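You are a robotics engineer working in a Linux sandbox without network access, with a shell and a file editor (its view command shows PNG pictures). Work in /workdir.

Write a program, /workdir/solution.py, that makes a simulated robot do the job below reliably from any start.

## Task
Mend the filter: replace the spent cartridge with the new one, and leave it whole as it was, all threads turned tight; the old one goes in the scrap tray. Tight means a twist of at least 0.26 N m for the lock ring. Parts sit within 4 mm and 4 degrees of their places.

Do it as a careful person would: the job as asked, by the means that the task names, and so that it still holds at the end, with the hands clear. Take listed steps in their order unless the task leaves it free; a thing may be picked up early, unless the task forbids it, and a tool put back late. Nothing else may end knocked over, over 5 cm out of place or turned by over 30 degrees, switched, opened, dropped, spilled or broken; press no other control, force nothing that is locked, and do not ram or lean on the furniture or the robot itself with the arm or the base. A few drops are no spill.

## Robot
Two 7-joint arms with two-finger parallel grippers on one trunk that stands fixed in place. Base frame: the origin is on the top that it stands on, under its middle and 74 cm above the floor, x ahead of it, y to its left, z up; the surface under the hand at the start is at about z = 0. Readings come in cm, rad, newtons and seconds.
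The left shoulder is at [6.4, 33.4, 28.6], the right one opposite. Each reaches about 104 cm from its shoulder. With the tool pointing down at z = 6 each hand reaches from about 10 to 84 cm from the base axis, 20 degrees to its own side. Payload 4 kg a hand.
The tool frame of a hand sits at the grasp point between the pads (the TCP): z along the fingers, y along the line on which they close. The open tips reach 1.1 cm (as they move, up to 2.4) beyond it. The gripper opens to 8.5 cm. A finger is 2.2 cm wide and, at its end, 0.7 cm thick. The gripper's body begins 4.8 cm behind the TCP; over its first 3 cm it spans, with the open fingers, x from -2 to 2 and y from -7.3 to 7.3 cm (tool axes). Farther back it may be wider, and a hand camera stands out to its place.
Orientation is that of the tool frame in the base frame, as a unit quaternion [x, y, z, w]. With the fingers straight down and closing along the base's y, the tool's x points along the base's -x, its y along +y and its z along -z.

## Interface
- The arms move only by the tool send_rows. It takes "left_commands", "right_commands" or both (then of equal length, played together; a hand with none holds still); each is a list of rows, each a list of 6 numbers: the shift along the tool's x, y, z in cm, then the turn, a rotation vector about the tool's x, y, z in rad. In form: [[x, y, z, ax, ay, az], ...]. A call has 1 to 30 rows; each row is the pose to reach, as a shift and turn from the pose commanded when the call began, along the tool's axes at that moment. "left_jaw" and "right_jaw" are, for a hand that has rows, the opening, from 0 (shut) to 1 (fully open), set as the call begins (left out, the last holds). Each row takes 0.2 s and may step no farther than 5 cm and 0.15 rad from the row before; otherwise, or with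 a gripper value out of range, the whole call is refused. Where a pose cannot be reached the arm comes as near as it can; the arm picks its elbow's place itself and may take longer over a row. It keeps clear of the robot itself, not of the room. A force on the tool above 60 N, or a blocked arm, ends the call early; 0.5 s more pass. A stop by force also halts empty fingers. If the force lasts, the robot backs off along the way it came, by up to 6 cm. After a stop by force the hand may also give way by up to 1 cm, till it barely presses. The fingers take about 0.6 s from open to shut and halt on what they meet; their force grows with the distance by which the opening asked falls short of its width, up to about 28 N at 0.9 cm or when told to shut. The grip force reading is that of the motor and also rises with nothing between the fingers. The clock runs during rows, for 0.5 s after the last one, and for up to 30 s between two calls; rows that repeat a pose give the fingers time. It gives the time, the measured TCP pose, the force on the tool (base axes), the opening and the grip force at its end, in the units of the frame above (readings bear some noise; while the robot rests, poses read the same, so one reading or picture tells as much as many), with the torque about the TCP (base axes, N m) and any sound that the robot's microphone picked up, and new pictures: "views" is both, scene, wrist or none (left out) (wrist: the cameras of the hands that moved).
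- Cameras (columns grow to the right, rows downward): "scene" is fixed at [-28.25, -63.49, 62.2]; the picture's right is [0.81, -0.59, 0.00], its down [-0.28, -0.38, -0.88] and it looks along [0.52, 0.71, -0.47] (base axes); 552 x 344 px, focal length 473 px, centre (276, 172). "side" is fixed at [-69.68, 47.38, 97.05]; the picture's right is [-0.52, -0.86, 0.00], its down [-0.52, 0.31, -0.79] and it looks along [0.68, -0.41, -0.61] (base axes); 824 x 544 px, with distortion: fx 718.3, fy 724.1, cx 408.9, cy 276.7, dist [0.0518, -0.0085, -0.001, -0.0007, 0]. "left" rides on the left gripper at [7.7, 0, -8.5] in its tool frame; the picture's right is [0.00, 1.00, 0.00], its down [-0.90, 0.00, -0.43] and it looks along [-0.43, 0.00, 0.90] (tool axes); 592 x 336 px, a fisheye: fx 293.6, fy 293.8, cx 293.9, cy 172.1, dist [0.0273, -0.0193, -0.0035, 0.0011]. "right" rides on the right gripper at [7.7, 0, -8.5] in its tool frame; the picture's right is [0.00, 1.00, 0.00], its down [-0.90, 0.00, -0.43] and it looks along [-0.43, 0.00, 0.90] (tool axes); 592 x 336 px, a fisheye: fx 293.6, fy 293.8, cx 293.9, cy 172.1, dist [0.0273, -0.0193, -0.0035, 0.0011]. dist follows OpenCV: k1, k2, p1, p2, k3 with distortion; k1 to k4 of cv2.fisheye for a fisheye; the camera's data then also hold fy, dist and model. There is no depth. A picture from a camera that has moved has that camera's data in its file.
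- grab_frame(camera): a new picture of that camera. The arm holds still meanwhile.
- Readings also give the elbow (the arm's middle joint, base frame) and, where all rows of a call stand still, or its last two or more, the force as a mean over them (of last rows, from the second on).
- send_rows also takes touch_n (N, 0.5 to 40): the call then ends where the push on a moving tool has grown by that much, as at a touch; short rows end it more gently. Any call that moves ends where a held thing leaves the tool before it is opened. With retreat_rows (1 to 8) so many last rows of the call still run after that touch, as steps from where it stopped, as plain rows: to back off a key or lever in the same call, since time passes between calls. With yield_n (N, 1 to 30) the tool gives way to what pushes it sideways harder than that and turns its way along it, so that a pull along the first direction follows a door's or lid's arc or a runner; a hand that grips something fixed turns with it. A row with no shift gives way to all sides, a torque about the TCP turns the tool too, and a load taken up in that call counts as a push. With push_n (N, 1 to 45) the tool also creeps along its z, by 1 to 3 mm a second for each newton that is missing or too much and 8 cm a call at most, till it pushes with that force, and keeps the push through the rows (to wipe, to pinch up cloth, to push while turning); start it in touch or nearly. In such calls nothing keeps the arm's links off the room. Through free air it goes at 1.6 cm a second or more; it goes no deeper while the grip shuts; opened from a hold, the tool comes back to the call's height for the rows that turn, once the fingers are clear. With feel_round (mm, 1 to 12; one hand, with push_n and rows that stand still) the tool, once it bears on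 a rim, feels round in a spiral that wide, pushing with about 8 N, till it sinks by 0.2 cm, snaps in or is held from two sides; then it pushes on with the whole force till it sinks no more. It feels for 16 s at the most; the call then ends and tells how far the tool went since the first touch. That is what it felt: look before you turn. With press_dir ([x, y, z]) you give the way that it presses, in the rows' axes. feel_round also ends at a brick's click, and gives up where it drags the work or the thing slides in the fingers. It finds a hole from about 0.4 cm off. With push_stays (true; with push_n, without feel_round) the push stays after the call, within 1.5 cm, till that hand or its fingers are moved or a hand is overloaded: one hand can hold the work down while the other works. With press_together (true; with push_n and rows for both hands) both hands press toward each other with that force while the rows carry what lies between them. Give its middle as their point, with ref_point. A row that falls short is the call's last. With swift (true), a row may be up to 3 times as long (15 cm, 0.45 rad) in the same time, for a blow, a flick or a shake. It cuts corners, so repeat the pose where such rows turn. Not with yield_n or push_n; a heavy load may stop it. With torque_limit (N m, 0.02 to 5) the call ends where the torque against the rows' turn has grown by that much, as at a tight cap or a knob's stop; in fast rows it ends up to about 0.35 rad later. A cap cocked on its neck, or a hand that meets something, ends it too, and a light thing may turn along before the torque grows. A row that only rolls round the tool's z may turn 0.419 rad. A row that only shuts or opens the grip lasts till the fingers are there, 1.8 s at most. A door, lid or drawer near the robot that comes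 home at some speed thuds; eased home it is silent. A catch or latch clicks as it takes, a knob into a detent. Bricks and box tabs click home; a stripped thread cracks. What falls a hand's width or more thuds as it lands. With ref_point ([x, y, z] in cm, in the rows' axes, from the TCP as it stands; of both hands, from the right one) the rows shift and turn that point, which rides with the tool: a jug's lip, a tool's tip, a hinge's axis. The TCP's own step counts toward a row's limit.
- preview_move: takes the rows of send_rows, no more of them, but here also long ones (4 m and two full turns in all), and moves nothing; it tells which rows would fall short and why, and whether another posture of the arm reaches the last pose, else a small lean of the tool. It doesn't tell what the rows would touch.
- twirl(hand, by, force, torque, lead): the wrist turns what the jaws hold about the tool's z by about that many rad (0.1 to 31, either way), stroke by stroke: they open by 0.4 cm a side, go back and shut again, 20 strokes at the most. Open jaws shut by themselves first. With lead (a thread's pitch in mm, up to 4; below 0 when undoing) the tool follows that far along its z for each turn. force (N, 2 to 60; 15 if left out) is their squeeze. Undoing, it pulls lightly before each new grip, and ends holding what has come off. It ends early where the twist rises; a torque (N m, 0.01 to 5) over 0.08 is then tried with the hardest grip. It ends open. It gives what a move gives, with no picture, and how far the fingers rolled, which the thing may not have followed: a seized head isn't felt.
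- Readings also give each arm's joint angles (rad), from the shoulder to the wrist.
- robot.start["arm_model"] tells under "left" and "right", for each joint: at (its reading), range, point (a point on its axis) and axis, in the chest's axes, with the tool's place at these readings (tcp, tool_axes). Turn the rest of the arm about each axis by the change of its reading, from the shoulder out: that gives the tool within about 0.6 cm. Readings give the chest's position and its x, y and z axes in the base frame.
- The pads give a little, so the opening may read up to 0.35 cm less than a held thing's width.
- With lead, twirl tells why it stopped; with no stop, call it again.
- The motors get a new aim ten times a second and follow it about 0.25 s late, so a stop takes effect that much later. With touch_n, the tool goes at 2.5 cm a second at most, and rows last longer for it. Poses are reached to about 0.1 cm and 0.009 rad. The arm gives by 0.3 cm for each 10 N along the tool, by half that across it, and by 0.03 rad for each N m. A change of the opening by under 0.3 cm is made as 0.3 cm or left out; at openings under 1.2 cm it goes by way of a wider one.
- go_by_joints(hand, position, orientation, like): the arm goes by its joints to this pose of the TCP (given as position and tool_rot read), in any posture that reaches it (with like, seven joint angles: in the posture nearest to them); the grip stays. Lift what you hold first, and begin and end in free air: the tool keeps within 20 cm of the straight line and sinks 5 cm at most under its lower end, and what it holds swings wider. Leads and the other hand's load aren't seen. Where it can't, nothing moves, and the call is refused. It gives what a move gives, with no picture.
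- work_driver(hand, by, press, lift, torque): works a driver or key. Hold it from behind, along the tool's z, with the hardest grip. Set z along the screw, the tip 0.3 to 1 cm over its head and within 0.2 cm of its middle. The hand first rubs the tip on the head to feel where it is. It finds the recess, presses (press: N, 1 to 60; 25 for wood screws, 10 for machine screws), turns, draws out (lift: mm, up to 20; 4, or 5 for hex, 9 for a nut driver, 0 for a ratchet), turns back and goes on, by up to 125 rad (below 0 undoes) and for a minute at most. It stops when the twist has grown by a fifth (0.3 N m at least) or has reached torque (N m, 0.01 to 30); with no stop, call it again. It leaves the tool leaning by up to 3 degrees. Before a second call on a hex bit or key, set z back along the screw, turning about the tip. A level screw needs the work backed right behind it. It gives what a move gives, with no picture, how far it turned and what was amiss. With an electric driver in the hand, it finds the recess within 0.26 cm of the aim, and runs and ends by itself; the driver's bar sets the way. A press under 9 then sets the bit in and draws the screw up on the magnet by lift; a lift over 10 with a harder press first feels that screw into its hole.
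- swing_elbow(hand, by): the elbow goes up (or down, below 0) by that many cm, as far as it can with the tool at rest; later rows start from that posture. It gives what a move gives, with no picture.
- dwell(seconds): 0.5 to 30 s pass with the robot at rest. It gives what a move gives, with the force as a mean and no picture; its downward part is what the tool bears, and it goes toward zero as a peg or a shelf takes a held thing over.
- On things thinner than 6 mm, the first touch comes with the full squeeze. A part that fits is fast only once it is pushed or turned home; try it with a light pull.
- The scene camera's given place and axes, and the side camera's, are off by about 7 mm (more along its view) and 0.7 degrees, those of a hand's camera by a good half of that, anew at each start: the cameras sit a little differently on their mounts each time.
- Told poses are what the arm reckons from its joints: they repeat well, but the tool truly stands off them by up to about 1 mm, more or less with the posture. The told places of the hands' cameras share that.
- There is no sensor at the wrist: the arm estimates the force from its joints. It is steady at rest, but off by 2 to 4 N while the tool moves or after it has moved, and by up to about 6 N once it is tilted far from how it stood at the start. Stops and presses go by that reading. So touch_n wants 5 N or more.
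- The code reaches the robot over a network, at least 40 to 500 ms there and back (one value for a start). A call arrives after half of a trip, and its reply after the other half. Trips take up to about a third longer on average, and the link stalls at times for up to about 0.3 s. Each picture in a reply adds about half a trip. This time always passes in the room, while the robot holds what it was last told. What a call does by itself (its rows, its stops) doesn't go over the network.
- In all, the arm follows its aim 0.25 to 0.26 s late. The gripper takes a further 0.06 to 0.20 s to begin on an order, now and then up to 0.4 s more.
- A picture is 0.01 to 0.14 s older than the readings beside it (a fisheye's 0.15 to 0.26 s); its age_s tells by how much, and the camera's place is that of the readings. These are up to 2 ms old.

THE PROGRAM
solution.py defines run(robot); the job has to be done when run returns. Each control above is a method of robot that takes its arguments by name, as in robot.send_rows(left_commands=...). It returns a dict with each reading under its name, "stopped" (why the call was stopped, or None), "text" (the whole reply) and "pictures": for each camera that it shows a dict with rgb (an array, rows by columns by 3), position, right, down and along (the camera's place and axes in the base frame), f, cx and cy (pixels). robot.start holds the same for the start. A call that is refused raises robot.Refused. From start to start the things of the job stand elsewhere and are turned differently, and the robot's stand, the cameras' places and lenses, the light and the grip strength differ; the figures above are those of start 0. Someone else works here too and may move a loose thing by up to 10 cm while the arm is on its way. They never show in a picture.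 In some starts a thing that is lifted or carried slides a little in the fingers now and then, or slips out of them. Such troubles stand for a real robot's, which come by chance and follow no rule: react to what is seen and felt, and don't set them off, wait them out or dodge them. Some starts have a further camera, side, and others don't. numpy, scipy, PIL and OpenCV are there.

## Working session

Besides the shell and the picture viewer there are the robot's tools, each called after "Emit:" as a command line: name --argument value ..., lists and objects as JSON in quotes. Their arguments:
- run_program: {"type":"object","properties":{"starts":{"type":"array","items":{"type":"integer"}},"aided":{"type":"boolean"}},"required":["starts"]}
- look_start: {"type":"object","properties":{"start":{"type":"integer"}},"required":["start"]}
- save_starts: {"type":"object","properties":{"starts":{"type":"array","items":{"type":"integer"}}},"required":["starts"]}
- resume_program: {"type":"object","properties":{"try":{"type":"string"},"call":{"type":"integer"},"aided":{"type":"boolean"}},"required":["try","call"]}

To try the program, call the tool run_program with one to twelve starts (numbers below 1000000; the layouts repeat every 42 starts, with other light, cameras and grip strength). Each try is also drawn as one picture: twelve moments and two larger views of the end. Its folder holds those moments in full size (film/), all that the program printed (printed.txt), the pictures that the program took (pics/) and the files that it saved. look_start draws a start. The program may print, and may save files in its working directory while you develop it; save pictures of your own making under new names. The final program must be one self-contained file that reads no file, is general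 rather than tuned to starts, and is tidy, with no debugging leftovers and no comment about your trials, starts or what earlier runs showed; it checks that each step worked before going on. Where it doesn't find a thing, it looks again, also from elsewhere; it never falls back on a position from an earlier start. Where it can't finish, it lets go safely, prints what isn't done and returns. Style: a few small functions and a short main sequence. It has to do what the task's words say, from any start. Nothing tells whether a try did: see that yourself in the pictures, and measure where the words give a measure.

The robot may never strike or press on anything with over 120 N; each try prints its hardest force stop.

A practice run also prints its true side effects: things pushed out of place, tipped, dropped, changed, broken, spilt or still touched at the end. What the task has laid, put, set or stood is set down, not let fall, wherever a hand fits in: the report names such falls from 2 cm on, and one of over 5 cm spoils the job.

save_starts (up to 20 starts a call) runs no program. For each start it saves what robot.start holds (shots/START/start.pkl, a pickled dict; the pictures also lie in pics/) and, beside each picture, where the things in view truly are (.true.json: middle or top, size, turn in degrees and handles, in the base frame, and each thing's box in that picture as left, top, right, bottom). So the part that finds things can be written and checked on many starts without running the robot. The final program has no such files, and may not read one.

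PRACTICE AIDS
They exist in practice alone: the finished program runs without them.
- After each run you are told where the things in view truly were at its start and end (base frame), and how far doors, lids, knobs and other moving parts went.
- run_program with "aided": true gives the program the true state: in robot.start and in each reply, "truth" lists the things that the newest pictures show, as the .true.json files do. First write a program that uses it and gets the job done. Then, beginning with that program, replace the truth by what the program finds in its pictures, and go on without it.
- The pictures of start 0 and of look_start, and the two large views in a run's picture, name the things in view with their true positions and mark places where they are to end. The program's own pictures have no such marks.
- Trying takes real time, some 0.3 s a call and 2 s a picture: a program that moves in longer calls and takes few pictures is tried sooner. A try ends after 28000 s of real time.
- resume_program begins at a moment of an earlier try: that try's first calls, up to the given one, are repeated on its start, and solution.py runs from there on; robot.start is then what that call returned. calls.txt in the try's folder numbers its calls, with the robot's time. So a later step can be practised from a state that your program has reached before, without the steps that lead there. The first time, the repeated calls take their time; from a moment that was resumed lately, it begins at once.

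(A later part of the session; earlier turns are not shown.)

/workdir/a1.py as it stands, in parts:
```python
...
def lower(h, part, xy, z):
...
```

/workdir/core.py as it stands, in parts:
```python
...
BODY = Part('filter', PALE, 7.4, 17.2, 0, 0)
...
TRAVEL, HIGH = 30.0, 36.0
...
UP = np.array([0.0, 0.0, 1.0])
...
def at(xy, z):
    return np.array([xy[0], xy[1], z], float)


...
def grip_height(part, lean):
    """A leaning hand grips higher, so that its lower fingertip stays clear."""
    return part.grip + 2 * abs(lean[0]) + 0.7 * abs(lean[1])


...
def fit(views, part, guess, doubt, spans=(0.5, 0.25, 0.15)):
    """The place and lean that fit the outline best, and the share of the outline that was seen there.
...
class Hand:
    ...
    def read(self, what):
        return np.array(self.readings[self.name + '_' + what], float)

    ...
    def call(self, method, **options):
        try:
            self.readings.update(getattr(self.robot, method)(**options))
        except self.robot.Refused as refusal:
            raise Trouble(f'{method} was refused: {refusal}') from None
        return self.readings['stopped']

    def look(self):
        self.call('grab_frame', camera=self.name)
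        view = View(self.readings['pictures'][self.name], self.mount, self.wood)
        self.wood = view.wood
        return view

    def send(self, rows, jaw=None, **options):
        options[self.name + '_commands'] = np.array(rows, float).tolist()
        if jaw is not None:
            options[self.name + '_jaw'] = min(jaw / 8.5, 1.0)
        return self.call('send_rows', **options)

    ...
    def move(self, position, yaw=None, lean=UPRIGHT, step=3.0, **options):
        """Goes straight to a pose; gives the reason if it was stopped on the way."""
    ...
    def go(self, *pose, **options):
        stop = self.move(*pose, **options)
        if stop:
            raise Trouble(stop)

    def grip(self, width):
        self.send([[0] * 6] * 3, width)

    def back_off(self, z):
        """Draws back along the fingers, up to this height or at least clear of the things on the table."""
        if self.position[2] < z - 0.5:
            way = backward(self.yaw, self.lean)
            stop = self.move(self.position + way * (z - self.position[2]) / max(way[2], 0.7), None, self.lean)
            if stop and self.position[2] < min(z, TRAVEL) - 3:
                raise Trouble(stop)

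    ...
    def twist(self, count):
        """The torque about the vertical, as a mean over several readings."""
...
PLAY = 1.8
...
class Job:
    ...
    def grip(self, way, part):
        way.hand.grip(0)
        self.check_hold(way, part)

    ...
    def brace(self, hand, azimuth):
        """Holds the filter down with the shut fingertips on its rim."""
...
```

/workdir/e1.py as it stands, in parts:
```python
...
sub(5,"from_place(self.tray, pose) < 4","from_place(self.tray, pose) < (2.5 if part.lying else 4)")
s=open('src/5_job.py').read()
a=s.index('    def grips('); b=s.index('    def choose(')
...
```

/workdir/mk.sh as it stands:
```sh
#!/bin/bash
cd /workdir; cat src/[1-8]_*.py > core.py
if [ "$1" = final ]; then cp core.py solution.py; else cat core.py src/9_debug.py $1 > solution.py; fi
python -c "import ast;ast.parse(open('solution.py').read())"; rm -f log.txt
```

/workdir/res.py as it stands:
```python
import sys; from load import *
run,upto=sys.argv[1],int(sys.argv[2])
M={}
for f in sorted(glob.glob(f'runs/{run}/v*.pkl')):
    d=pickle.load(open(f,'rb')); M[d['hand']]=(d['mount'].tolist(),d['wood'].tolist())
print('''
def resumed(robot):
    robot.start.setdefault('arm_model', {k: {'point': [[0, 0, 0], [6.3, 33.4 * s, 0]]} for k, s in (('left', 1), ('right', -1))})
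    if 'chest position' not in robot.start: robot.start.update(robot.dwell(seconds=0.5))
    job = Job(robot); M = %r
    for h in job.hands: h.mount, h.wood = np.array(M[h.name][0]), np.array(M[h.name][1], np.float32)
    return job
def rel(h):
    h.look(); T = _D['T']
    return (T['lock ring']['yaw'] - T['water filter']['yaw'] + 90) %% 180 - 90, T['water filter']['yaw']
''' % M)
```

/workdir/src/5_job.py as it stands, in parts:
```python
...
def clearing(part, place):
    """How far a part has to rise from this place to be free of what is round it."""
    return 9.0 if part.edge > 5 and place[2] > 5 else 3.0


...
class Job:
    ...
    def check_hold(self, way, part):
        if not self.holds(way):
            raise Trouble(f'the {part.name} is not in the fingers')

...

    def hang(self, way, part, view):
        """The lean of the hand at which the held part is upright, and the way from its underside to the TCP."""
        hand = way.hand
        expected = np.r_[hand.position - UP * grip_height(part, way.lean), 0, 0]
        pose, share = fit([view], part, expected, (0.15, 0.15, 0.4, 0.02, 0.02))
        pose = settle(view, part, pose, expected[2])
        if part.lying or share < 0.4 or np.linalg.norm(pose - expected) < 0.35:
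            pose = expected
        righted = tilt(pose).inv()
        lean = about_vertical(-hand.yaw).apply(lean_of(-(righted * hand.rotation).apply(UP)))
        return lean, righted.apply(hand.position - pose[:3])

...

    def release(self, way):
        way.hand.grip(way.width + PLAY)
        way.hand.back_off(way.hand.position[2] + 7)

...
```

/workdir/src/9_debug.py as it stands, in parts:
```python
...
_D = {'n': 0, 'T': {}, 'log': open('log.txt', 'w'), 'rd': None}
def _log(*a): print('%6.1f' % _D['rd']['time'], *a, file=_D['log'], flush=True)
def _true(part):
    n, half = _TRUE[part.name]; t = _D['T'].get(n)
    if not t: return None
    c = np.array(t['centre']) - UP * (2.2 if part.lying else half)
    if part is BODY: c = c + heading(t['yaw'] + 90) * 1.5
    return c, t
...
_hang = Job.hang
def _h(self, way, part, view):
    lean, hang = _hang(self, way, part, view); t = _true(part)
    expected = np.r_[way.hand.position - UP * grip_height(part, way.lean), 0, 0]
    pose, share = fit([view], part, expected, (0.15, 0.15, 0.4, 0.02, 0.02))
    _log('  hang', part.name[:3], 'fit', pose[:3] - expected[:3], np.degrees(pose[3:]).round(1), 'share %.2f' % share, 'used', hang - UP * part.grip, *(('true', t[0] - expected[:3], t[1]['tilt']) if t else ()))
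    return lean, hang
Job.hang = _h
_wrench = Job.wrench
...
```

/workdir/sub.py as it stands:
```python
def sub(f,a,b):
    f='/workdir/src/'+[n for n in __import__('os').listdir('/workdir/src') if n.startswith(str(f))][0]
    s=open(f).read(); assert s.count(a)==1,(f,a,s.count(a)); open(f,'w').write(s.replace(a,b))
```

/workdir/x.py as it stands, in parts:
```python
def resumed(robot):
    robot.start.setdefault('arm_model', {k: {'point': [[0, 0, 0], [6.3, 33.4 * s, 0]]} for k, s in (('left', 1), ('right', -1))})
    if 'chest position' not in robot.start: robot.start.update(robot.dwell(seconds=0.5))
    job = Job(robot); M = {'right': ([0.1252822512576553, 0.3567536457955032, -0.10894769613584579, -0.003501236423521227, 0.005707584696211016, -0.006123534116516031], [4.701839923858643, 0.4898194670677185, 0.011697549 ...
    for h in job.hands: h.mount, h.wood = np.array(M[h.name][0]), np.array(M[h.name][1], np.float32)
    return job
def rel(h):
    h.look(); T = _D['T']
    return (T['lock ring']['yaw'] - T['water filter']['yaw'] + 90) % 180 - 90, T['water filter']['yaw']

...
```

```bash
cd /workdir && python - <<'E'
from sub import sub
s=open('src/5_job.py').read()
a=s.index('    def hang(self'); b=s.index('    def release')
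s=s[:a]+'''    def hang(self, way, part):
        """The way from the held part's underside to the TCP; the part may have slid in the fingers."""
        hand = way.hand
        expected = hand.position - UP * grip_height(part, way.lean)
        pose, share = fit([hand.look()], part, np.r_[expected, 0, 0], (0.1, 0.1, 0.6, 0, 0))
        slid = (pose[:3] - expected) * (share > 0.4 and not part.lying)
        return hand.position - expected - np.where(np.abs(slid) > 0.25, slid, 0)

    def set_down(self, way, part, goal, yaw):
        """Carries the held part over the goal and lowers it till it touches; tells whether it came down on it."""
        hand = way.hand
        hand.back_off(TRAVEL)
        self.check_hold(way, part)
        hand.go(at(goal, TRAVEL), yaw, way.lean)
        hang = self.hang(way, part)
        stop = (hand.move(goal + hang + UP * clearing(part, goal), yaw, way.lean, step=2, touch_n=12)
                or hand.move(goal + hang - UP * 1.2, yaw, way.lean, step=0.4, touch_n=7, yield_n=4))
        self.check_hold(way, part)
        self.poses[part] = np.r_[hand.position - hang, 0, 0, 0]
        return stop and abs(self.poses[part][2] - goal[2]) < (2.5 if part.lying else 1.2)

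'''+s[b:]
open('src/5_job.py','w').write(s)
s=open('src/9_debug.py').read()
a=s.index('def _h(self'); b=s.index('Job.hang = _h')
s=s[:a]+'''def _h(self, way, part):
    hang = _hang(self, way, part); t = _true(part); g = UP * grip_height(part, way.lean)
    _log('  hang', part.name[:3], 'used', g - hang + 0., *(('true', t[0] - way.hand.position + g, t[1]['tilt']) if t else ()))
    return hang
'''+s[b:]
open('src/9_debug.py','w').write(s)
E
./mk.sh
```

```text
(no output)
```

```bash
cd /workdir && python - <<'E'
from sub import sub
sub(9,'''_log('TWISTS', '%.2f' % best, np.array(_D.pop('tw'))); return best''','''_log('TWISTS', '%.2f' % best, np.array(_D.pop('tw')))
    if HELD:
        _D['tw'] = []; a = way.hand.twist(12); way.hand.grip(way.width + PLAY); b = way.hand.twist(3)
        _log('TWISTS held %.2f' % (a - b), np.array(_D.pop('tw')))
    return best
HELD = True''')
E
./mk.sh
```

```text
(no output)
```

Emit:
run_program --starts '[67,68,69,71,72,73,74,75,76,78,79,80]' --aided true

```text
start 67: the program ran to its end; ended at 698 s after 279 calls; force stops 0; side effects: none; picture: runs/041_start67/film.png
truly, at the start (base frame, cm): new cartridge middle [10.3, -13.4, 4.3], turned 87.0 degrees; grit sieve middle [16.5, 3.0, 16.6], turned -90.0 degrees; filter lid middle [16.5, 3.0, 18.9], turned -90.0 degrees; scrap top [16.5, 19.5, 0.4], turned -90.0 degrees; leaflet middle [35.8, -4.2, 13.3], turned -92.0 degrees; water filter middle [15.0, 3.0, 8.6], turned -90.0 degrees; scrap tray middle [16.5, 19.5, 1.3], turned -90.0 degrees
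truly, at the end (base frame, cm): new cartridge middle [16.4, 3.1, 11.0], turned 89.0 degrees; grit sieve middle [16.4, 3.1, 16.6], turned -89.0 degrees; filter lid middle [16.4, 3.1, 18.9], turned -90.0 degrees; spent cartridge middle [16.4, 19.4, 4.7], turned 150.0 degrees; scrap top [16.5, 19.5, 0.4], turned -90.0 degrees; juice bottle middle [31.5, -46.5, 6.4], turned -90.0 degrees; leaflet middle [47.9, 57.0, 13.3], turned -90.0 degrees; juice bottle middle [31.5, -55.0, 6.4], turned -90.0 degrees; juice bottle middle [23.5, -46.5, 6.4], turned -90.0 degrees; juice bottle middle [23.5, -55.0, 6.4], turned -90.0 degrees; pusher middle [28.0, 56.0, 4.5], turned -90.0 degrees; strainer basket middle [25.0, 44.5, 3.7], turned -90.0 degrees; juice bottle middle [15.5, -46.5, 6.4], turned -90.0 degrees; juice bottle middle [15.5, -55.0, 6.4], turned -90.0 degrees
The filter is mended.

start 68: the program ran to its end; ended at 826 s after 308 calls; force stops 0; side effects: none; picture: runs/041_start68/film.png
truly, at the start (base frame, cm): new cartridge middle [20.0, -20.4, 4.3], turned 9.0 degrees; grit sieve middle [16.5, 3.0, 16.6], turned -90.0 degrees; filter lid middle [16.5, 3.0, 18.9], turned -90.0 degrees; scrap top [16.5, 19.5, 0.4], turned -90.0 degrees; leaflet middle [42.0, -14.7, 13.3], turned -89.0 degrees; water filter middle [15.0, 3.0, 8.6], turned -90.0 degrees; scrap tray middle [16.5, 19.5, 1.3], turned -90.0 degrees
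truly, at the end (base frame, cm): new cartridge middle [16.6, 3.0, 11.0], turned -93.0 degrees; grit sieve middle [16.5, 3.0, 16.6], turned -94.0 degrees; filter lid middle [16.6, 2.9, 18.9], turned -90.0 degrees; spent cartridge middle [16.3, 19.5, 4.7], turned 149.0 degrees; scrap top [16.5, 19.5, 0.4], turned -90.0 degrees; juice bottle middle [31.5, -46.5, 6.4], turned -90.0 degrees; leaflet middle [47.9, 57.0, 13.3], turned -90.0 degrees; juice bottle middle [31.5, -55.0, 6.4], turned -90.0 degrees; juice bottle middle [23.5, -46.5, 6.4], turned -90.0 degrees; juice bottle middle [23.5, -55.0, 6.4], turned -90.0 degrees; pusher middle [28.0, 56.0, 4.5], turned -90.0 degrees; strainer basket middle [25.0, 44.5, 3.7], turned -90.0 degrees; juice bottle middle [15.5, -46.5, 6.4], turned -90.0 degrees; juice bottle middle [15.5, -55.0, 6.4], turned -90.0 degrees
Looking again: the lid is not where it was
The filter is mended.

start 69: the program ran to its end; ended at 789 s after 294 calls; force stops 0; side effects: none; picture: runs/041_start69/film.png
truly, at the start (base frame, cm): new cartridge middle [15.3, -14.8, 4.3], turned 82.0 degrees; grit sieve middle [16.5, 3.0, 16.6], turned -90.0 degrees; filter lid middle [16.5, 3.0, 18.9], turned -90.0 degrees; scrap top [16.5, 19.5, 0.4], turned -90.0 degrees; leaflet middle [42.7, -8.8, 13.3], turned -105.0 degrees; water filter middle [15.0, 3.0, 8.6], turned -90.0 degrees; strainer basket middle [25.0, 44.5, 3.7], turned -90.0 degrees; scrap tray middle [16.5, 19.5, 1.3], turned -90.0 degrees
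truly, at the end (base frame, cm): new cartridge middle [16.4, 3.0, 11.0], turned 88.0 degrees; grit sieve middle [16.6, 3.1, 16.6], turned -91.0 degrees; filter lid middle [16.7, 3.2, 18.9], turned -90.0 degrees; lock ring middle [16.5, 3.0, 13.3], turned -112.0 degrees; spent cartridge middle [16.5, 19.5, 4.7], turned 149.0 degrees; scrap top [16.5, 19.5, 0.4], turned -90.0 degrees; juice bottle middle [31.5, -46.5, 6.4], turned -90.0 degrees; leaflet middle [47.9, 57.0, 13.3], turned -90.0 degrees; juice bottle middle [31.5, -55.0, 6.4], turned -90.0 degrees; juice bottle middle [23.5, -46.5, 6.4], turned -90.0 degrees; juice bottle middle [23.5, -55.0, 6.4], turned -90.0 degrees; pusher middle [28.0, 56.0, 4.5], turned -90.0 degrees; strainer basket middle [25.0, 44.5, 3.7], turned -90.0 degrees; juice bottle middle [15.5, -46.5, 6.4], turned -90.0 degrees; juice bottle middle [15.5, -55.0, 6.4], turned -90.0 degrees
The filter is mended.

start 71: the program ran to its end; ended at 776 s after 307 calls; force stops 0; side effects: none; picture: runs/041_start71/film.png
truly, at the start (base frame, cm): new cartridge middle [7.2, -8.9, 4.3], turned -166.0 degrees; grit sieve middle [21.5, 3.0, 16.6], turned -90.0 degrees; filter lid middle [21.5, 3.0, 18.9], turned -90.0 degrees; spent cartridge middle [21.5, 3.0, 11.0], turned -90.0 degrees; scrap top [21.5, 19.5, 0.4], turned -90.0 degrees; leaflet middle [46.8, -1.2, 13.3], turned -82.0 degrees; water filter middle [20.0, 3.0, 8.6], turned -90.0 degrees; scrap tray middle [21.5, 19.5, 1.3], turned -90.0 degrees
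truly, at the end (base frame, cm): new cartridge middle [21.5, 2.9, 11.0], turned -90.0 degrees; grit sieve middle [21.5, 3.0, 16.6], turned -89.0 degrees; filter lid middle [21.5, 3.0, 18.9], turned -89.0 degrees; spent cartridge middle [21.6, 19.7, 4.7], turned -90.0 degrees; scrap top [21.5, 19.5, 0.4], turned -90.0 degrees; juice bottle middle [36.5, -46.5, 6.4], turned -90.0 degrees; juice bottle middle [28.5, -46.5, 6.4], turned -90.0 degrees; juice bottle middle [36.5, -55.0, 6.4], turned -90.0 degrees; juice bottle middle [28.5, -55.0, 6.4], turned -90.0 degrees; juice bottle middle [20.5, -46.5, 6.4], turned -90.0 degrees; pusher middle [33.0, 56.0, 4.5], turned -90.0 degrees; leaflet middle [52.9, 57.0, 13.3], turned -90.0 degrees; strainer basket middle [30.0, 44.5, 3.7], turned -90.0 degrees; juice bottle middle [20.5, -55.0, 6.4], turned -90.0 degrees
Looking again: the lid is not where it was
The filter is mended.

start 72: the program ran to its end; ended at 768 s after 296 calls; force stops 0; side effects: none; picture: runs/041_start72/film.png
truly, at the start (base frame, cm): new cartridge middle [17.2, -22.3, 4.3], turned -67.0 degrees; grit sieve middle [21.5, 3.0, 16.6], turned -90.0 degrees; filter lid middle [21.5, 3.0, 18.9], turned -90.0 degrees; scrap top [21.5, 19.5, 0.4], turned -90.0 degrees; leaflet middle [49.1, -0.1, 13.3], turned -93.0 degrees; water filter middle [20.0, 3.0, 8.6], turned -90.0 degrees
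truly, at the end (base frame, cm): new cartridge middle [21.6, 3.0, 11.0], turned -90.0 degrees; grit sieve middle [21.6, 2.9, 16.6], turned -90.0 degrees; filter lid middle [21.6, 3.0, 18.9], turned -91.0 degrees; spent cartridge middle [21.4, 19.6, 4.7], turned -89.0 degrees; scrap top [21.5, 19.5, 0.4], turned -90.0 degrees; juice bottle middle [36.5, -46.5, 6.4], turned -90.0 degrees; juice bottle middle [28.5, -46.5, 6.4], turned -90.0 degrees; juice bottle middle [36.5, -55.0, 6.4], turned -90.0 degrees; juice bottle middle [28.5, -55.0, 6.4], turned -90.0 degrees; juice bottle middle [20.5, -46.5, 6.4], turned -90.0 degrees; pusher middle [33.0, 56.0, 4.5], turned -90.0 degrees; leaflet middle [52.8, 57.0, 13.3], turned -90.0 degrees; strainer basket middle [30.0, 44.5, 3.7], turned -90.0 degrees; juice bottle middle [20.5, -55.0, 6.4], turned -90.0 degrees
The filter is mended.

start 73: the program ran to its end; ended at 781 s after 307 calls; force stops 0; side effects: none; picture: runs/041_start73/film.png
truly, at the start (base frame, cm): new cartridge middle [17.2, -21.9, 4.3], turned -161.0 degrees; grit sieve middle [16.5, 3.0, 16.6], turned -90.0 degrees; filter lid middle [16.5, 3.0, 18.9], turned -90.0 degrees; scrap top [16.5, 19.5, 0.4], turned -90.0 degrees; leaflet middle [39.9, 1.9, 13.3], turned -79.0 degrees; water filter middle [15.0, 3.0, 8.6], turned -90.0 degrees; strainer basket middle [25.0, 44.5, 3.7], turned -90.0 degrees; scrap tray middle [16.5, 19.5, 1.3], turned -90.0 degrees
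truly, at the end (base frame, cm): new cartridge middle [16.5, 2.9, 11.0], turned 89.0 degrees; grit sieve middle [16.4, 3.0, 16.6], turned -91.0 degrees; filter lid middle [16.3, 2.9, 18.9], turned -90.0 degrees; spent cartridge middle [16.4, 19.6, 4.7], turned 150.0 degrees; scrap top [16.5, 19.5, 0.4], turned -90.0 degrees; juice bottle middle [31.5, -46.5, 6.4], turned -90.0 degrees; leaflet middle [47.9, 57.0, 13.3], turned -90.0 degrees; juice bottle middle [31.5, -55.0, 6.4], turned -90.0 degrees; juice bottle middle [23.5, -46.5, 6.4], turned -90.0 degrees; juice bottle middle [23.5, -55.0, 6.4], turned -90.0 degrees; pusher middle [28.0, 56.0, 4.5], turned -90.0 degrees; strainer basket middle [25.0, 44.5, 3.7], turned -90.0 degrees; juice bottle middle [15.5, -46.5, 6.4], turned -90.0 degrees; juice bottle middle [15.5, -55.0, 6.4], turned -90.0 degrees
Looking again: the sieve is not in the fingers
The filter is mended.

start 74: the program ran to its end; ended at 831 s after 300 calls; force stops 0; side effects: none; picture: runs/041_start74/film.png
truly, at the start (base frame, cm): new cartridge middle [19.8, -9.7, 4.3], turned 119.0 degrees; grit sieve middle [16.5, 3.0, 16.6], turned -90.0 degrees; filter lid middle [16.5, 3.0, 18.9], turned -90.0 degrees; scrap top [16.5, 19.5, 0.4], turned -90.0 degrees; leaflet middle [40.0, -0.7, 13.3], turned -90.0 degrees; water filter middle [15.0, 3.0, 8.6], turned -90.0 degrees; scrap tray middle [16.5, 19.5, 1.3], turned -90.0 degrees
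truly, at the end (base frame, cm): new cartridge middle [16.6, 3.0, 11.0], turned 90.0 degrees; grit sieve middle [16.5, 3.1, 16.6], turned -90.0 degrees; filter lid middle [16.5, 3.1, 18.9], turned -90.0 degrees; spent cartridge middle [16.1, 19.7, 4.7], turned -120.0 degrees; scrap top [16.5, 19.5, 0.4], turned -90.0 degrees; juice bottle middle [31.5, -46.5, 6.4], turned -90.0 degrees; juice bottle middle [31.5, -55.0, 6.4], turned -90.0 degrees; leaflet middle [47.8, 57.0, 13.3], turned -90.0 degrees; juice bottle middle [23.5, -46.5, 6.4], turned -90.0 degrees; juice bottle middle [23.5, -55.0, 6.4], turned -90.0 degrees; pusher middle [28.0, 56.0, 4.5], turned -90.0 degrees; strainer basket middle [25.0, 44.5, 3.7], turned -90.0 degrees; juice bottle middle [15.5, -46.5, 6.4], turned -90.0 degrees; juice bottle middle [15.5, -55.0, 6.4], turned -90.0 degrees
Looking again: the sieve is not where it was
The filter is mended.

start 75: the program ran to its end; ended at 781 s after 299 calls; force stops 0; side effects: none; picture: runs/041_start75/film.png
truly, at the start (base frame, cm): new cartridge middle [-0.4, -13.6, 4.3], turned -110.0 degrees; grit sieve middle [16.5, 3.0, 16.6], turned -90.0 degrees; filter lid middle [16.5, 3.0, 18.9], turned -90.0 degrees; scrap top [16.5, 19.5, 0.4], turned -90.0 degrees; leaflet middle [44.1, 0.6, 13.3], turned -99.0 degrees; water filter middle [15.0, 3.0, 8.6], turned -90.0 degrees; scrap tray middle [16.5, 19.5, 1.3], turned -90.0 degrees
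truly, at the end (base frame, cm): new cartridge middle [16.5, 2.9, 11.0], turned -92.0 degrees; grit sieve middle [16.5, 3.0, 16.6], turned -91.0 degrees; filter lid middle [16.5, 3.0, 18.9], turned -97.0 degrees; spent cartridge middle [16.6, 19.6, 4.7], turned -120.0 degrees; scrap top [16.5, 19.5, 0.4], turned -90.0 degrees; juice bottle middle [31.5, -46.5, 6.4], turned -90.0 degrees; juice bottle middle [31.5, -55.0, 6.4], turned -90.0 degrees; leaflet middle [47.8, 57.0, 13.3], turned -90.0 degrees; juice bottle middle [23.5, -46.5, 6.4], turned -90.0 degrees; juice bottle middle [23.5, -55.0, 6.4], turned -90.0 degrees; pusher middle [28.0, 56.0, 4.5], turned -90.0 degrees; strainer basket middle [25.0, 44.5, 3.7], turned -90.0 degrees; juice bottle middle [15.5, -46.5, 6.4], turned -90.0 degrees; juice bottle middle [15.5, -55.0, 6.4], turned -90.0 degrees
Looking again: the lid is not in the fingers
Looking again: stopped in row 5 (left hand): the held thing left the tool; the commanded pose is now the measured one
The filter is mended.

start 76: the program ran to its end; ended at 743 s after 286 calls; force stops 0; side effects: none; picture: runs/041_start76/film.png
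truly, at the start (base frame, cm): new cartridge middle [12.1, -12.3, 4.3], turned 105.0 degrees; grit sieve middle [21.5, 3.0, 16.6], turned -90.0 degrees; filter lid middle [21.5, 3.0, 18.9], turned -90.0 degrees; scrap top [21.5, 19.5, 0.4], turned -90.0 degrees; leaflet middle [47.1, -5.2, 13.3], turned -78.0 degrees; water filter middle [20.0, 3.0, 8.6], turned -90.0 degrees; strainer basket middle [30.0, 44.5, 3.7], turned -90.0 degrees; scrap tray middle [21.5, 19.5, 1.3], turned -90.0 degrees
truly, at the end (base frame, cm): new cartridge middle [21.5, 2.9, 11.0], turned 90.0 degrees; grit sieve middle [21.5, 3.0, 16.6], turned -87.0 degrees; filter lid middle [21.5, 3.0, 18.9], turned -89.0 degrees; spent cartridge middle [21.5, 19.5, 4.7], turned -90.0 degrees; scrap top [21.5, 19.5, 0.4], turned -90.0 degrees; juice bottle middle [36.5, -46.5, 6.4], turned -90.0 degrees; juice bottle middle [28.5, -46.5, 6.4], turned -90.0 degrees; juice bottle middle [36.5, -55.0, 6.4], turned -90.0 degrees; juice bottle middle [28.5, -55.0, 6.4], turned -90.0 degrees; juice bottle middle [20.5, -46.5, 6.4], turned -90.0 degrees; pusher middle [33.0, 56.0, 4.5], turned -90.0 degrees; strainer basket middle [30.0, 44.5, 3.7], turned -90.0 degrees; leaflet middle [52.9, 57.0, 13.3], turned -90.0 degrees; juice bottle middle [20.5, -55.0, 6.4], turned -90.0 degrees
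The filter is mended.

start 78: the program ran to its end; ended at 698 s after 286 calls; force stops 0; side effects: none; picture: runs/041_start78/film.png
truly, at the start (base frame, cm): new cartridge middle [9.1, -14.8, 4.3], turned 17.0 degrees; grit sieve middle [21.5, 3.0, 16.6], turned -90.0 degrees; filter lid middle [21.5, 3.0, 18.9], turned -90.0 degrees; scrap top [21.5, 19.5, 0.4], turned -90.0 degrees; leaflet middle [46.5, -4.7, 13.3], turned -96.0 degrees; water filter middle [20.0, 3.0, 8.6], turned -90.0 degrees; scrap tray middle [21.5, 19.5, 1.3], turned -90.0 degrees
truly, at the end (base frame, cm): new cartridge middle [21.5, 3.1, 11.0], turned 87.0 degrees; grit sieve middle [21.6, 3.0, 16.6], turned -93.0 degrees; filter lid middle [21.6, 2.9, 18.9], turned -90.0 degrees; spent cartridge middle [21.5, 19.4, 4.7], turned -92.0 degrees; scrap top [21.5, 19.5, 0.4], turned -90.0 degrees; juice bottle middle [36.5, -46.5, 6.4], turned -90.0 degrees; juice bottle middle [28.5, -46.5, 6.4], turned -90.0 degrees; juice bottle middle [36.5, -55.0, 6.4], turned -90.0 degrees; juice bottle middle [28.5, -55.0, 6.4], turned -90.0 degrees; juice bottle middle [20.5, -46.5, 6.4], turned -90.0 degrees; pusher middle [33.0, 56.0, 4.5], turned -90.0 degrees; leaflet middle [52.8, 57.0, 13.3], turned -90.0 degrees; strainer basket middle [30.0, 44.5, 3.7], turned -90.0 degrees; juice bottle middle [20.5, -55.0, 6.4], turned -90.0 degrees
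The filter is mended.

start 79: the program ran to its end; ended at 739 s after 290 calls; force stops 0; side effects: none; picture: runs/041_start79/film.png
truly, at the start (base frame, cm): new cartridge middle [13.4, -13.3, 4.3], turned -57.0 degrees; grit sieve middle [16.5, 3.0, 16.6], turned -90.0 degrees; filter lid middle [16.5, 3.0, 18.9], turned -90.0 degrees; scrap top [16.5, 19.5, 0.4], turned -90.0 degrees; leaflet middle [44.8, -11.7, 13.3], turned -95.0 degrees; water filter middle [15.0, 3.0, 8.6], turned -90.0 degrees; scrap tray middle [16.5, 19.5, 1.3], turned -90.0 degrees
truly, at the end (base frame, cm): new cartridge middle [16.4, 3.0, 11.0], turned -91.0 degrees; grit sieve middle [16.6, 2.9, 16.6], turned -90.0 degrees; filter lid middle [16.6, 2.9, 18.9], turned -90.0 degrees; spent cartridge middle [16.4, 19.4, 4.7], turned -120.0 degrees; scrap top [16.5, 19.5, 0.4], turned -90.0 degrees; juice bottle middle [31.5, -46.5, 6.4], turned -90.0 degrees; leaflet middle [47.9, 57.0, 13.3], turned -90.0 degrees; juice bottle middle [31.5, -55.0, 6.4], turned -90.0 degrees; juice bottle middle [23.5, -46.5, 6.4], turned -90.0 degrees; juice bottle middle [23.5, -55.0, 6.4], turned -90.0 degrees; pusher middle [28.0, 56.0, 4.5], turned -90.0 degrees; strainer basket middle [25.0, 44.5, 3.7], turned -90.0 degrees; juice bottle middle [15.5, -46.5, 6.4], turned -90.0 degrees; juice bottle middle [15.5, -55.0, 6.4], turned -90.0 degrees
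The filter is mended.

start 80: the program ran to its end; ended at 704 s after 284 calls; force stops 0; side effects: none; picture: runs/041_start80/film.png
truly, at the start (base frame, cm): new cartridge middle [4.6, -14.3, 4.3], turned 88.0 degrees; grit sieve middle [21.5, 3.0, 16.6], turned -90.0 degrees; filter lid middle [21.5, 3.0, 18.9], turned -90.0 degrees; scrap top [21.5, 19.5, 0.4], turned -90.0 degrees; leaflet middle [47.1, -4.0, 13.3], turned -103.0 degrees; water filter middle [20.0, 3.0, 8.6], turned -90.0 degrees; scrap tray middle [21.5, 19.5, 1.3], turned -90.0 degrees; strainer basket middle [30.0, 44.5, 3.7], turned -90.0 degrees
truly, at the end (base frame, cm): new cartridge middle [21.6, 3.1, 11.0], turned 88.0 degrees; grit sieve middle [21.5, 3.0, 16.6], turned -90.0 degrees; filter lid middle [21.4, 3.0, 18.9], turned -90.0 degrees; spent cartridge middle [21.4, 19.3, 4.7], turned -92.0 degrees; scrap top [21.5, 19.5, 0.4], turned -90.0 degrees; juice bottle middle [36.5, -46.5, 6.4], turned -90.0 degrees; juice bottle middle [28.5, -46.5, 6.4], turned -90.0 degrees; juice bottle middle [36.5, -55.0, 6.4], turned -90.0 degrees; juice bottle middle [28.5, -55.0, 6.4], turned -90.0 degrees; juice bottle middle [20.5, -46.5, 6.4], turned -90.0 degrees; pusher middle [33.0, 56.0, 4.5], turned -90.0 degrees; strainer basket middle [30.0, 44.5, 3.7], turned -90.0 degrees; leaflet middle [52.9, 57.0, 13.3], turned -90.0 degrees; juice bottle middle [20.5, -55.0, 6.4], turned -90.0 degrees
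The filter is mended.
```

```bash
cd /workdir; python sm.py 041 | cut -c1-230 | grep -v "lid:" | grep -v "hang.*used \[0. 0. 0.\]"; grep -h " hang " runs/041*/log.txt | grep -v "used \[0. 0. 0.\]" | cut -c1-120
```

```text
== 041_start67  685.7
    548.6 TWISTS 0.65 [0.05 0.05 0.05 0.13 0.55 0.77 0.78 0.7 ]
    568.8 TWISTS held 0.21 [ 0.21 0.37 0.45 0.48 -0.06 0.44 0.28 0.42 -0.11 0.18 -0.19 0.3 0.03 0.03 0.02 0.02]
   ring/body [(0, -90), (-6, -90), (-13, -90)]
== 041_start68  818.2
    356.4 hang spe used [ 0. 0. -0.38] true [ 0.01 0.04 -0.35] 0
    419.1 hang new used [ 0. 0. -0.31] true [-0.01 0.16 -0.35] 1
    480.8 hang loc used [0. 0. 0.27] true [ 0.1 -0.02 0.27] 0
    623.3 TWISTS 0.54 [-0.08 -0.11 -0.08 -0.1 -0.02 0.05 0.47 0.24 0.12 0.13 0.66 0.9 ]
    645.0 TWISTS held 0.32 [ 0.19 0.11 0.42 0.15 0.03 0.19 0.32 0.4 -0.01 0.37 0.32 0.26 -0.09 -0.09 -0.09 -0.09]
   ring/body [(0, -90), (-1, -90), (-14, -90)]
== 041_start69  772.9
    259.7 hang loc used [ 0. 0. -0.26] true [-0.12 -0.03 -0.18] 0
    365.6 hang spe used [ 0. 0. -0.56] true [-0.13 0.08 -0.48] 1
    636.9 TWISTS 0.53 [0.34 0.34 0.34 0.34 0.71 0.65 0.59 1.06 0.37 0.61 0.71 0.35 0.42 0.09 0.05 0.32 0.38 1.19 1.48]
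    659.3 TWISTS held 0.41 [1.27 0.3 0.86 0.49 0.19 0.56 0.23 0.15 0.86 0.23 0.6 0.1 0.08 0.08 0.07 0.09]
   ring/body [(0, -90), (-10, -90), (-21, -91)]
== 041_start71  768.8
    595.6 TWISTS 0.54 [-0.14 -0.13 -0.14 -0.15 0.13 0.22 0.45 0.37 0.23 0.13 0.48 0.76]
    615.6 TWISTS held 0.32 [ 0.22 0.25 0.43 0.26 0.37 0.47 0.21 -0.06 0.31 0.46 -0.04 0.37 -0.05 -0.06 -0.05 -0.05]
   ring/body [(0, -90), (-3, -90), (-13, -90)]
== 041_start72  759.3
    618.5 TWISTS 0.62 [ 0.19 0.19 0.2 0.15 0.33 0.39 0.68 0.43 0.39 0.19 0.67 1.04 0.93 0.04 0.05 -0.29 0.62]
    640.5 TWISTS held 0.27 [0.66 0.16 0.6 0.09 0.38 0.39 0.09 0.05 0.39 0.39 0.36 0.04 0.03 0.03 0.04 0.03]
   ring/body [(0, -90), (-3, -90), (-14, -90)]
== 041_start73  770.2
    349.1 hang spe used [ 0. 0. -0.5] true [-0.08 0.06 -0.42] 0
    590.7 TWISTS 0.77 [0.18 0.2 0.19 0.12 0.7 1.18 1.05 0.92]
    611.2 TWISTS held 0.34 [ 0.53 0.45 0.2 0.68 0.69 0.6 0.29 -0.03 -0.05 -0.07 0.03 -0.11 -0.07 -0.07 -0.07 -0.09]
    662.3 hang sie used [ 0. 0. -0.56] true [-0.03 0.05 -0.61] 0
    665.5 stop send_rows right [16.58 3.08 23.88] w 0.0 stopped in row 4 (right hand): the held thing left the tool; the commanded pose is now the 
    759.8 hang lid used [ 0. 0. -0.7] true [ 0.03 0.04 -0.67] 0
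   ring/body [(0, -90), (-12, -90), (-18, -90)]
== 041_start74  822.4
    633.7 TWISTS 0.63 [0.21 0.21 0.2 0.27 0.59 1.08 0.85 0.82]
    657.2 TWISTS held 0.05 [0.53 0.65 0.19 0.37 0.18 0.31 0.08 0.34 0.25 0.47 0.33 0.49 0.3 0.3 0.3 0.3 ]
   ring/body [(0, -90), (-12, -90), (-17, -90)]
== 041_start75  772.7
    92.0 stop send_rows left [ 15.97 -15.11 10.46] w 0.0 stopped in row 11 (left hand): the held thing left the tool; the commanded pose is now the 
    585.3 TWISTS 0.75 [-0.07 -0.05 -0.05 -0.08 0.49 0.44 0.99 0.84]
    606.3 TWISTS held 0.41 [ 0.58 0.32 0.37 0.18 0.39 0.23 0.11 0.36 0.17 0.02 0.07 0.3 -0.14 -0.14 -0.15 -0.15]
    704.2 stop send_rows left [ 16.13 -15.17 19.37] w 0.0 stopped in row 5 (left hand): the held thing left the tool; the commanded pose is now the 
   ring/body [(0, -90), (-10, -91), (-19, -91)]
== 041_start76  735.0
    597.2 TWISTS 0.60 [0.02 0.02 0.02 0.01 0.55 0.8 0.69 0.46]
    618.1 TWISTS held 0.10 [0.45 0.44 0.24 0.23 0.18 0.26 0.13 0.1 0.13 0.13 0.1 0.24 0.12 0.11 0.12 0.12]
    674.0 hang sie used [ 0. 0. -0.31] true [-0.06 -0.08 -0.32] 1
   ring/body [(0, -90), (-6, -90), (-12, -90)]
== 041_start78  690.7
    564.8 TWISTS 0.59 [-0.06 -0.03 -0.04 -0.14 0.21 0.29 0.42 0.35 0.19 0.18 0.65 0.68 0.66]
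    585.5 TWISTS held 0.23 [0.36 0.49 0.58 0.12 0.16 0.27 0.47 0.25 0.21 0.47 0.02 0.49 0.1 0.1 0.09 0.09]
    631.2 hang sie used [ 0. 0. -0.5] true [-0.03 0.06 -0.45] 0
   ring/body [(0, -90), (-2, -90), (-13, -90)]
== 041_start79  730.7
    594.9 TWISTS 0.53 [-0.09 -0.09 -0.09 -0.13 0.14 0.33 0.45 0.4 0.2 0.16 0.59 0.53 0.47]
    615.0 TWISTS held 0.39 [ 0.33 0.27 0.3 0.29 0.24 0.2 0.21 -0.19 0.06 0.21 -0.19 0.12 -0.25 -0.24 -0.23 -0.25]
   ring/body [(0, -90), (-2, -90), (-13, -90)]
== 041_start80  696.8
    568.2 TWISTS 0.52 [0.06 0.09 0.08 0.01 0.4 0.63 0.71 0.65]
    588.0 TWISTS held 0.22 [0.63 0.42 0.45 0.46 0.3 0.36 0.33 0.13 0.1 0.32 0.33 0.31 0.14 0.13 0.12 0.11]
   ring/body [(0, -90), (-6, -90), (-14, -90)]
  77.1   hang lid used [ 0.  0. -0.] true [0.06 0.07 0.02] 0
 128.0   hang sie used [ 0.  0. -0.] true [ 0.02  0.02 -0.03] 0
 619.5   hang sie used [ 0.  0. -0.] true [-0.02 -0.03  0.05] 0
 675.1   hang lid used [ 0.  0. -0.] true [0.04 0.02 0.08] 0
  87.8   hang lid used [ 0.  0. -0.] true [ 0.11 -0.07 -0.09] 0
 140.6   hang sie used [ 0.  0. -0.] true [-0.06  0.01 -0.14] 0
 356.4   hang spe used [ 0.    0.   -0.38] true [ 0.01  0.04 -0.35] 0
 419.1   hang new used [ 0.    0.   -0.31] true [-0.01  0.16 -0.35] 1
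 480.8   hang loc used [0.   0.   0.27] true [ 0.1  -0.02  0.27] 0
 702.6   hang sie used [ 0.  0. -0.] true [-0.16 -0.02  0.12] 1
 806.6   hang lid used [ 0.  0. -0.] true [-0.17  0.06  0.06] 0
  93.4   hang lid used [ 0.  0. -0.] true [-0.05 -0.02 -0.07] 0
 142.6   hang sie used [ 0.  0. -0.] true [-0.02 -0.07 -0.02] 1
 259.7   hang loc used [ 0.    0.   -0.26] true [-0.12 -0.03 -0.18] 0
 365.6   hang spe used [ 0.    0.   -0.56] true [-0.13  0.08 -0.48] 1
 713.7   hang sie used [ 0.  0. -0.] true [ 0.02  0.02 -0.02] 0
 761.0   hang lid used [ 0.  0. -0.] true [-0.06  0.07 -0.  ] 0
  84.8   hang lid used [ 0.  0. -0.] true [-0.06  0.02  0.05] 0
 135.9   hang sie used [ 0.  0. -0.] true [0.08 0.04 0.04] 1
 670.0   hang sie used [ 0.  0. -0.] true [ 0.09  0.05 -0.04] 0
 758.0   hang lid used [ 0.  0. -0.] true [ 0.   -0.06 -0.  ] 0
  88.0   hang lid used [ 0.  0. -0.] true [-0.12 -0.01  0.02] 0
 141.8   hang sie used [ 0.  0. -0.] true [0.01 0.02 0.04] 0
 696.5   hang sie used [ 0.  0. -0.] true [ 0.05  0.08 -0.01] 0
 747.7   hang lid used [ 0.  0. -0.] true [-0.12  0.03 -0.09] 0
  82.5   hang lid used [ 0.  0. -0.] true [ 0.02  0.03 -0.06] 1
 134.0   hang sie used [ 0.  0. -0.] true [-0.15 -0.01  0.03] 0
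 349.1   hang spe used [ 0.   0.  -0.5] true [-0.08  0.06 -0.42] 0
 662.3   hang sie used [ 0.    0.   -0.56] true [-0.03  0.05 -0.61] 0
 707.1   hang sie used [ 0.  0. -0.] true [-0.08  0.04  0.03] 0
 759.8   hang lid used [ 0.   0.  -0.7] true [ 0.03  0.04 -0.67] 0
  90.7   hang lid used [ 0.  0. -0.] true [-0.08  0.02 -0.08] 0
 148.4   hang sie used [ 0.  0. -0.] true [ 0.11 -0.08 -0.03] 0
 810.5   hang lid used [ 0.  0. -0.] true [-0.07 -0.01 -0.03] 0
  83.2   hang lid used [ 0.  0. -0.] true [0.   0.02 0.04] 0
 138.6   hang sie used [ 0.  0. -0.] true [-0.09 -0.01 -0.04] 0
 657.3   hang sie used [ 0.  0. -0.] true [-0.06  0.01 -0.05] 0
 761.4   hang lid used [ 0.  0. -0.] true [-0.04 -0.07 -0.06] 0
  87.4   hang lid used [ 0.  0. -0.] true [-0.1  0.  -0.1] 0
 140.4   hang sie used [ 0.  0. -0.] true [ 0.01 -0.01 -0.08] 0
 674.0   hang sie used [ 0.    0.   -0.31] true [-0.06 -0.08 -0.32] 1
 724.1   hang lid used [ 0.  0. -0.] true [-0.14  0.04 -0.05] 0
  77.9   hang lid used [ 0.  0. -0.] true [ 0.1   0.   -0.06] 0
 129.0   hang sie used [ 0.  0. -0.] true [-0.04  0.04 -0.05] 1
 631.2   hang sie used [ 0.   0.  -0.5] true [-0.03  0.06 -0.45] 0
 680.2   hang lid used [ 0.  0. -0.] true [ 0.09 -0.08  0.05] 1
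  82.8   hang lid used [ 0.  0. -0.] true [-0.13  0.02  0.05] 0
 134.5   hang sie used [ 0.  0. -0.] true [0.02 0.   0.03] 0
 670.8   hang sie used [ 0.  0. -0.] true [ 0.03 -0.04 -0.04] 0
 720.2   hang lid used [ 0.  0. -0.] true [-0.06  0.    0.  ] 0
  79.9   hang lid used [ 0.  0. -0.] true [ 0.08 -0.04 -0.05] 1
 123.7   hang sie used [ 0.  0. -0.] true [ 0.02  0.03 -0.02] 1
 642.7   hang sie used [ 0.  0. -0.] true [ 0.01  0.03 -0.04] 0
 686.3   hang lid used [ 0.  0. -0.] true [0.01 0.   0.03] 0
```

```bash
cd /workdir && for s in 71 73 76 68; do echo $s $(grep twirl runs/041_start$s/calls.txt | tr '\n' ';') $(grep "rose" runs/041_start$s/log.txt | cut -c1-70,100-140); grep -h "finger_force" runs/041_start$s/*.txt | head -1; done; grep -n twirl runs/038_start45/calls.txt; ls runs/041_start71 | grep -v pkl; grep -rn "crank" *.py | head
```

```text
71 89 237.6 s twirl;189 539.7 s twirl; 539.7 stop twirl right [21.46 3. 14.83] w 7.44 the twist at the d for 9.338
73 85 239.2 s twirl;184 541.7 s twirl; 541.7 stop twirl right [16.52 2.96 14.63] w 7.4 the twist at the w for 9.233
76 88 243.0 s twirl;188 543.3 s twirl; 543.3 stop twirl right [21.55 2.92 14.75] w 7.39 the twist at the d for 9.495
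68 88 245.9 s twirl;188 566.7 s twirl; 566.7 stop twirl right [16.55 2.96 14.64] w 7.4 the twist at the w for 9.233
88:88 232.6 s twirl
246:246 669.2 s twirl
calls.txt
film
film.png
log.txt
pics
printed.txt
solution.py
```

```bash
cd /workdir && cat > exp_free.py <<'E'
def run(robot):
    job = resumed(robot); h = job.right; _D['rd'] = h.readings
    home = h.position; h.go(home, 50); print('start', rel(h))
    for g in range(2):
        idle = h.twist(2); h.grip(0); out = []
        for i in range(10):
            h.send([[0, 0, 0, 0, 0, 0.0195 * (i + 1)] for i in range(3)])
            t = h.read('torque')[2]; m = h.twist(3); r = rel(h)
            out.append('%d/%d %.2f %.2f' % (r[0], r[1] + 90, t - idle, m - idle))
        f = h.read('finger_force'); h.grip(7.7); print('grip', f, ' | '.join(out), 'after %.2f' % (h.twist(2) - idle))
        h.go(home, 50)
        if r[1] + 90 < -6: break
E
python res.py 041_start71 0 > x.py; cat exp_free.py >> x.py; ./mk.sh x.py
```

```text
(no output)
```

Emit:
resume_program --try "041_start71" --call 189 --aided true

```text
start 71: the program ran to its end; ended at 599 s after 59 calls; force stops 0; side effects: none; picture: runs/042_start71/film.png
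truly, at the start (base frame, cm): new cartridge middle [7.2, -8.9, 4.3], turned -166.0 degrees; grit sieve middle [21.5, 3.0, 16.6], turned -90.0 degrees; filter lid middle [21.5, 3.0, 18.9], turned -90.0 degrees; spent cartridge middle [21.5, 3.0, 11.0], turned -90.0 degrees; scrap top [21.5, 19.5, 0.4], turned -90.0 degrees; leaflet middle [46.8, -1.2, 13.3], turned -82.0 degrees; water filter middle [20.0, 3.0, 8.6], turned -90.0 degrees; scrap tray middle [21.5, 19.5, 1.3], turned -90.0 degrees
truly, at the end (base frame, cm): new cartridge middle [21.4, 2.9, 11.0], turned -98.0 degrees; grit sieve middle [38.0, 27.0, 1.0], turned -90.0 degrees; filter lid middle [27.0, -14.0, 2.0], turned -90.0 degrees; lock ring middle [21.5, 3.0, 13.3], turned 69.0 degrees; spent cartridge middle [21.6, 19.7, 4.7], turned -90.0 degrees; scrap top [21.5, 19.5, 0.4], turned -90.0 degrees; water filter middle [20.0, 3.2, 8.6], turned -98.0 degrees; scrap tray middle [21.5, 19.5, 1.3], turned -90.0 degrees; leaflet middle [46.8, -1.2, 13.3], turned -82.0 degrees; pusher middle [33.0, 56.0, 4.5], turned -90.0 degrees; strainer basket middle [30.0, 44.5, 3.7], turned -90.0 degrees; leaflet middle [52.9, 57.0, 13.3], turned -90.0 degrees; wiper frame middle [16.0, 44.5, 3.0], turned -90.0 degrees
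start (-3.0, -90.0)
grip 21.1 -6/0 0.12 0.23 | -9/0 0.55 0.34 | -10/0 0.55 0.26 | -10/0 0.46 0.20 | -10/0 0.42 0.18 | -10/0 0.34 0.19 | -10/-1 0.52 0.22 | -12/-2 0.59 0.18 | -12/-5 0.51 0.13 | -13/-8 0.51 0.15 after 0.04
```

Emit:
resume_program --try "041_start73" --call 184 --aided true

```text
start 73: the program ran to its end; ended at 603 s after 59 calls; force stops 0; side effects: none; picture: runs/043_start73/film.png
truly, at the start (base frame, cm): new cartridge middle [17.2, -21.9, 4.3], turned -161.0 degrees; grit sieve middle [16.5, 3.0, 16.6], turned -90.0 degrees; filter lid middle [16.5, 3.0, 18.9], turned -90.0 degrees; scrap top [16.5, 19.5, 0.4], turned -90.0 degrees; leaflet middle [39.9, 1.9, 13.3], turned -79.0 degrees; water filter middle [15.0, 3.0, 8.6], turned -90.0 degrees; strainer basket middle [25.0, 44.5, 3.7], turned -90.0 degrees; scrap tray middle [16.5, 19.5, 1.3], turned -90.0 degrees
truly, at the end (base frame, cm): new cartridge middle [16.5, 2.9, 11.0], turned 58.0 degrees; grit sieve middle [-0.1, 16.1, 1.0], turned -90.0 degrees; filter lid middle [8.0, -14.1, 2.0], turned -90.0 degrees; lock ring middle [16.5, 2.9, 13.3], turned -137.0 degrees; spent cartridge middle [16.4, 19.6, 4.7], turned 150.0 degrees; scrap top [16.5, 19.5, 0.4], turned -90.0 degrees; water filter middle [15.3, 3.7, 8.6], turned -121.0 degrees; scrap tray middle [16.5, 19.5, 1.3], turned -90.0 degrees; leaflet middle [39.9, 1.9, 13.3], turned -79.0 degrees; leaflet middle [47.9, 57.0, 13.3], turned -90.0 degrees; pusher middle [28.0, 56.0, 4.5], turned -90.0 degrees; strainer basket middle [25.0, 44.5, 3.7], turned -90.0 degrees; wiper frame middle [11.0, 44.5, 3.0], turned -90.0 degrees
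start (-12.0, -90.0)
grip 37.7 -13/-3 0.26 0.24 | -13/-6 0.21 0.20 | -14/-8 0.42 0.33 | -14/-12 0.20 -0.06 | -15/-15 0.30 0.04 | -15/-18 0.59 0.26 | -16/-21 0.58 -0.18 | -15/-25 0.33 0.13 | -16/-28 0.25 0.20 | -16/-31 0.11 0.03 after 0.04
```

Emit:
resume_program --try "041_start76" --call 188 --aided true

```text
start 76: the program ran to its end; ended at 608 s after 59 calls; force stops 0; side effects: none; picture: runs/044_start76/film.png
truly, at the start (base frame, cm): new cartridge middle [12.1, -12.3, 4.3], turned 105.0 degrees; grit sieve middle [21.5, 3.0, 16.6], turned -90.0 degrees; filter lid middle [21.5, 3.0, 18.9], turned -90.0 degrees; scrap top [21.5, 19.5, 0.4], turned -90.0 degrees; leaflet middle [47.1, -5.2, 13.3], turned -78.0 degrees; water filter middle [20.0, 3.0, 8.6], turned -90.0 degrees; strainer basket middle [30.0, 44.5, 3.7], turned -90.0 degrees; scrap tray middle [21.5, 19.5, 1.3], turned -90.0 degrees
truly, at the end (base frame, cm): new cartridge middle [22.1, 3.0, 11.0], turned 80.0 degrees; grit sieve middle [39.0, 25.0, 1.0], turned -90.0 degrees; filter lid middle [27.0, -14.0, 2.0], turned -90.0 degrees; lock ring middle [22.1, 3.1, 13.3], turned 69.0 degrees; spent cartridge middle [21.5, 19.5, 4.7], turned -90.0 degrees; scrap top [21.5, 19.5, 0.4], turned -90.0 degrees; water filter middle [20.6, 3.3, 8.6], turned -99.0 degrees; scrap tray middle [21.5, 19.5, 1.3], turned -90.0 degrees; leaflet middle [47.1, -5.2, 13.3], turned -78.0 degrees; pusher middle [33.0, 56.0, 4.5], turned -90.0 degrees; strainer basket middle [30.0, 44.5, 3.7], turned -90.0 degrees; leaflet middle [52.9, 57.0, 13.3], turned -90.0 degrees; wiper frame middle [16.0, 44.5, 3.0], turned -90.0 degrees
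start (-6.0, -90.0)
grip 20.8 -9/0 0.21 0.17 | -10/-1 0.51 0.28 | -11/-1 0.56 0.07 | -11/-2 0.66 0.19 | -11/-3 0.38 -0.24 | -11/-3 0.35 0.27 | -11/-3 0.20 -0.03 | -12/-4 0.15 0.01 | -12/-6 0.28 0.01 | -12/-9 0.27 0.26 after -0.05
```

```bash
cd /workdir && cat > exp_hard.py <<'E'
def run(robot):
    job = resumed(robot); h = job.right; _D['rd'] = h.readings
    home = h.position; h.go(home, 50); print('start', rel(h))
    job.poses[BODY] = np.r_[home[:2], 0, 0, 0, 0]; job.brace(job.left, 50)
    for g in range(5):
        idle = h.twist(2); h.grip(0); out = []
        for i in range(9):
            s = h.send([[0, 0, 0, 0, 0, 0.0195 * (i + 1)] for i in range(3)])
            t = h.read('torque')[2]; snd = [l for l in h.readings['text'].split('\n') if 'sound' in l.lower() or 'crack' in l]
            r = rel(h) if i % 2 == 0 else None
            out.append((('%d/%d ' % (r[0], r[1] + 90)) if r else '') + '%.2f' % (t - idle) + (str(snd) if snd else ''))
        f = h.read('finger_force'); h.grip(7.7); print('grip', f, ' | '.join(out), 'after %.2f' % (h.twist(2) - idle), rel(h))
        h.go(home, 50)
    for tq in (0.6, 1.2):
        s = h.call('twirl', hand='right', by=3, force=60, lead=3, torque=tq); print(tq, s, h.readings.get('fingers rolled'), [l for l in h.readings['text'].split('\n') if 'sound' in l.lower() or 'crack' in l], rel(h))
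        h.go(home, 50)
E
python res.py 041_start73 0 > x.py; cat exp_hard.py >> x.py; ./mk.sh x.py
```

```text
(no output)
```

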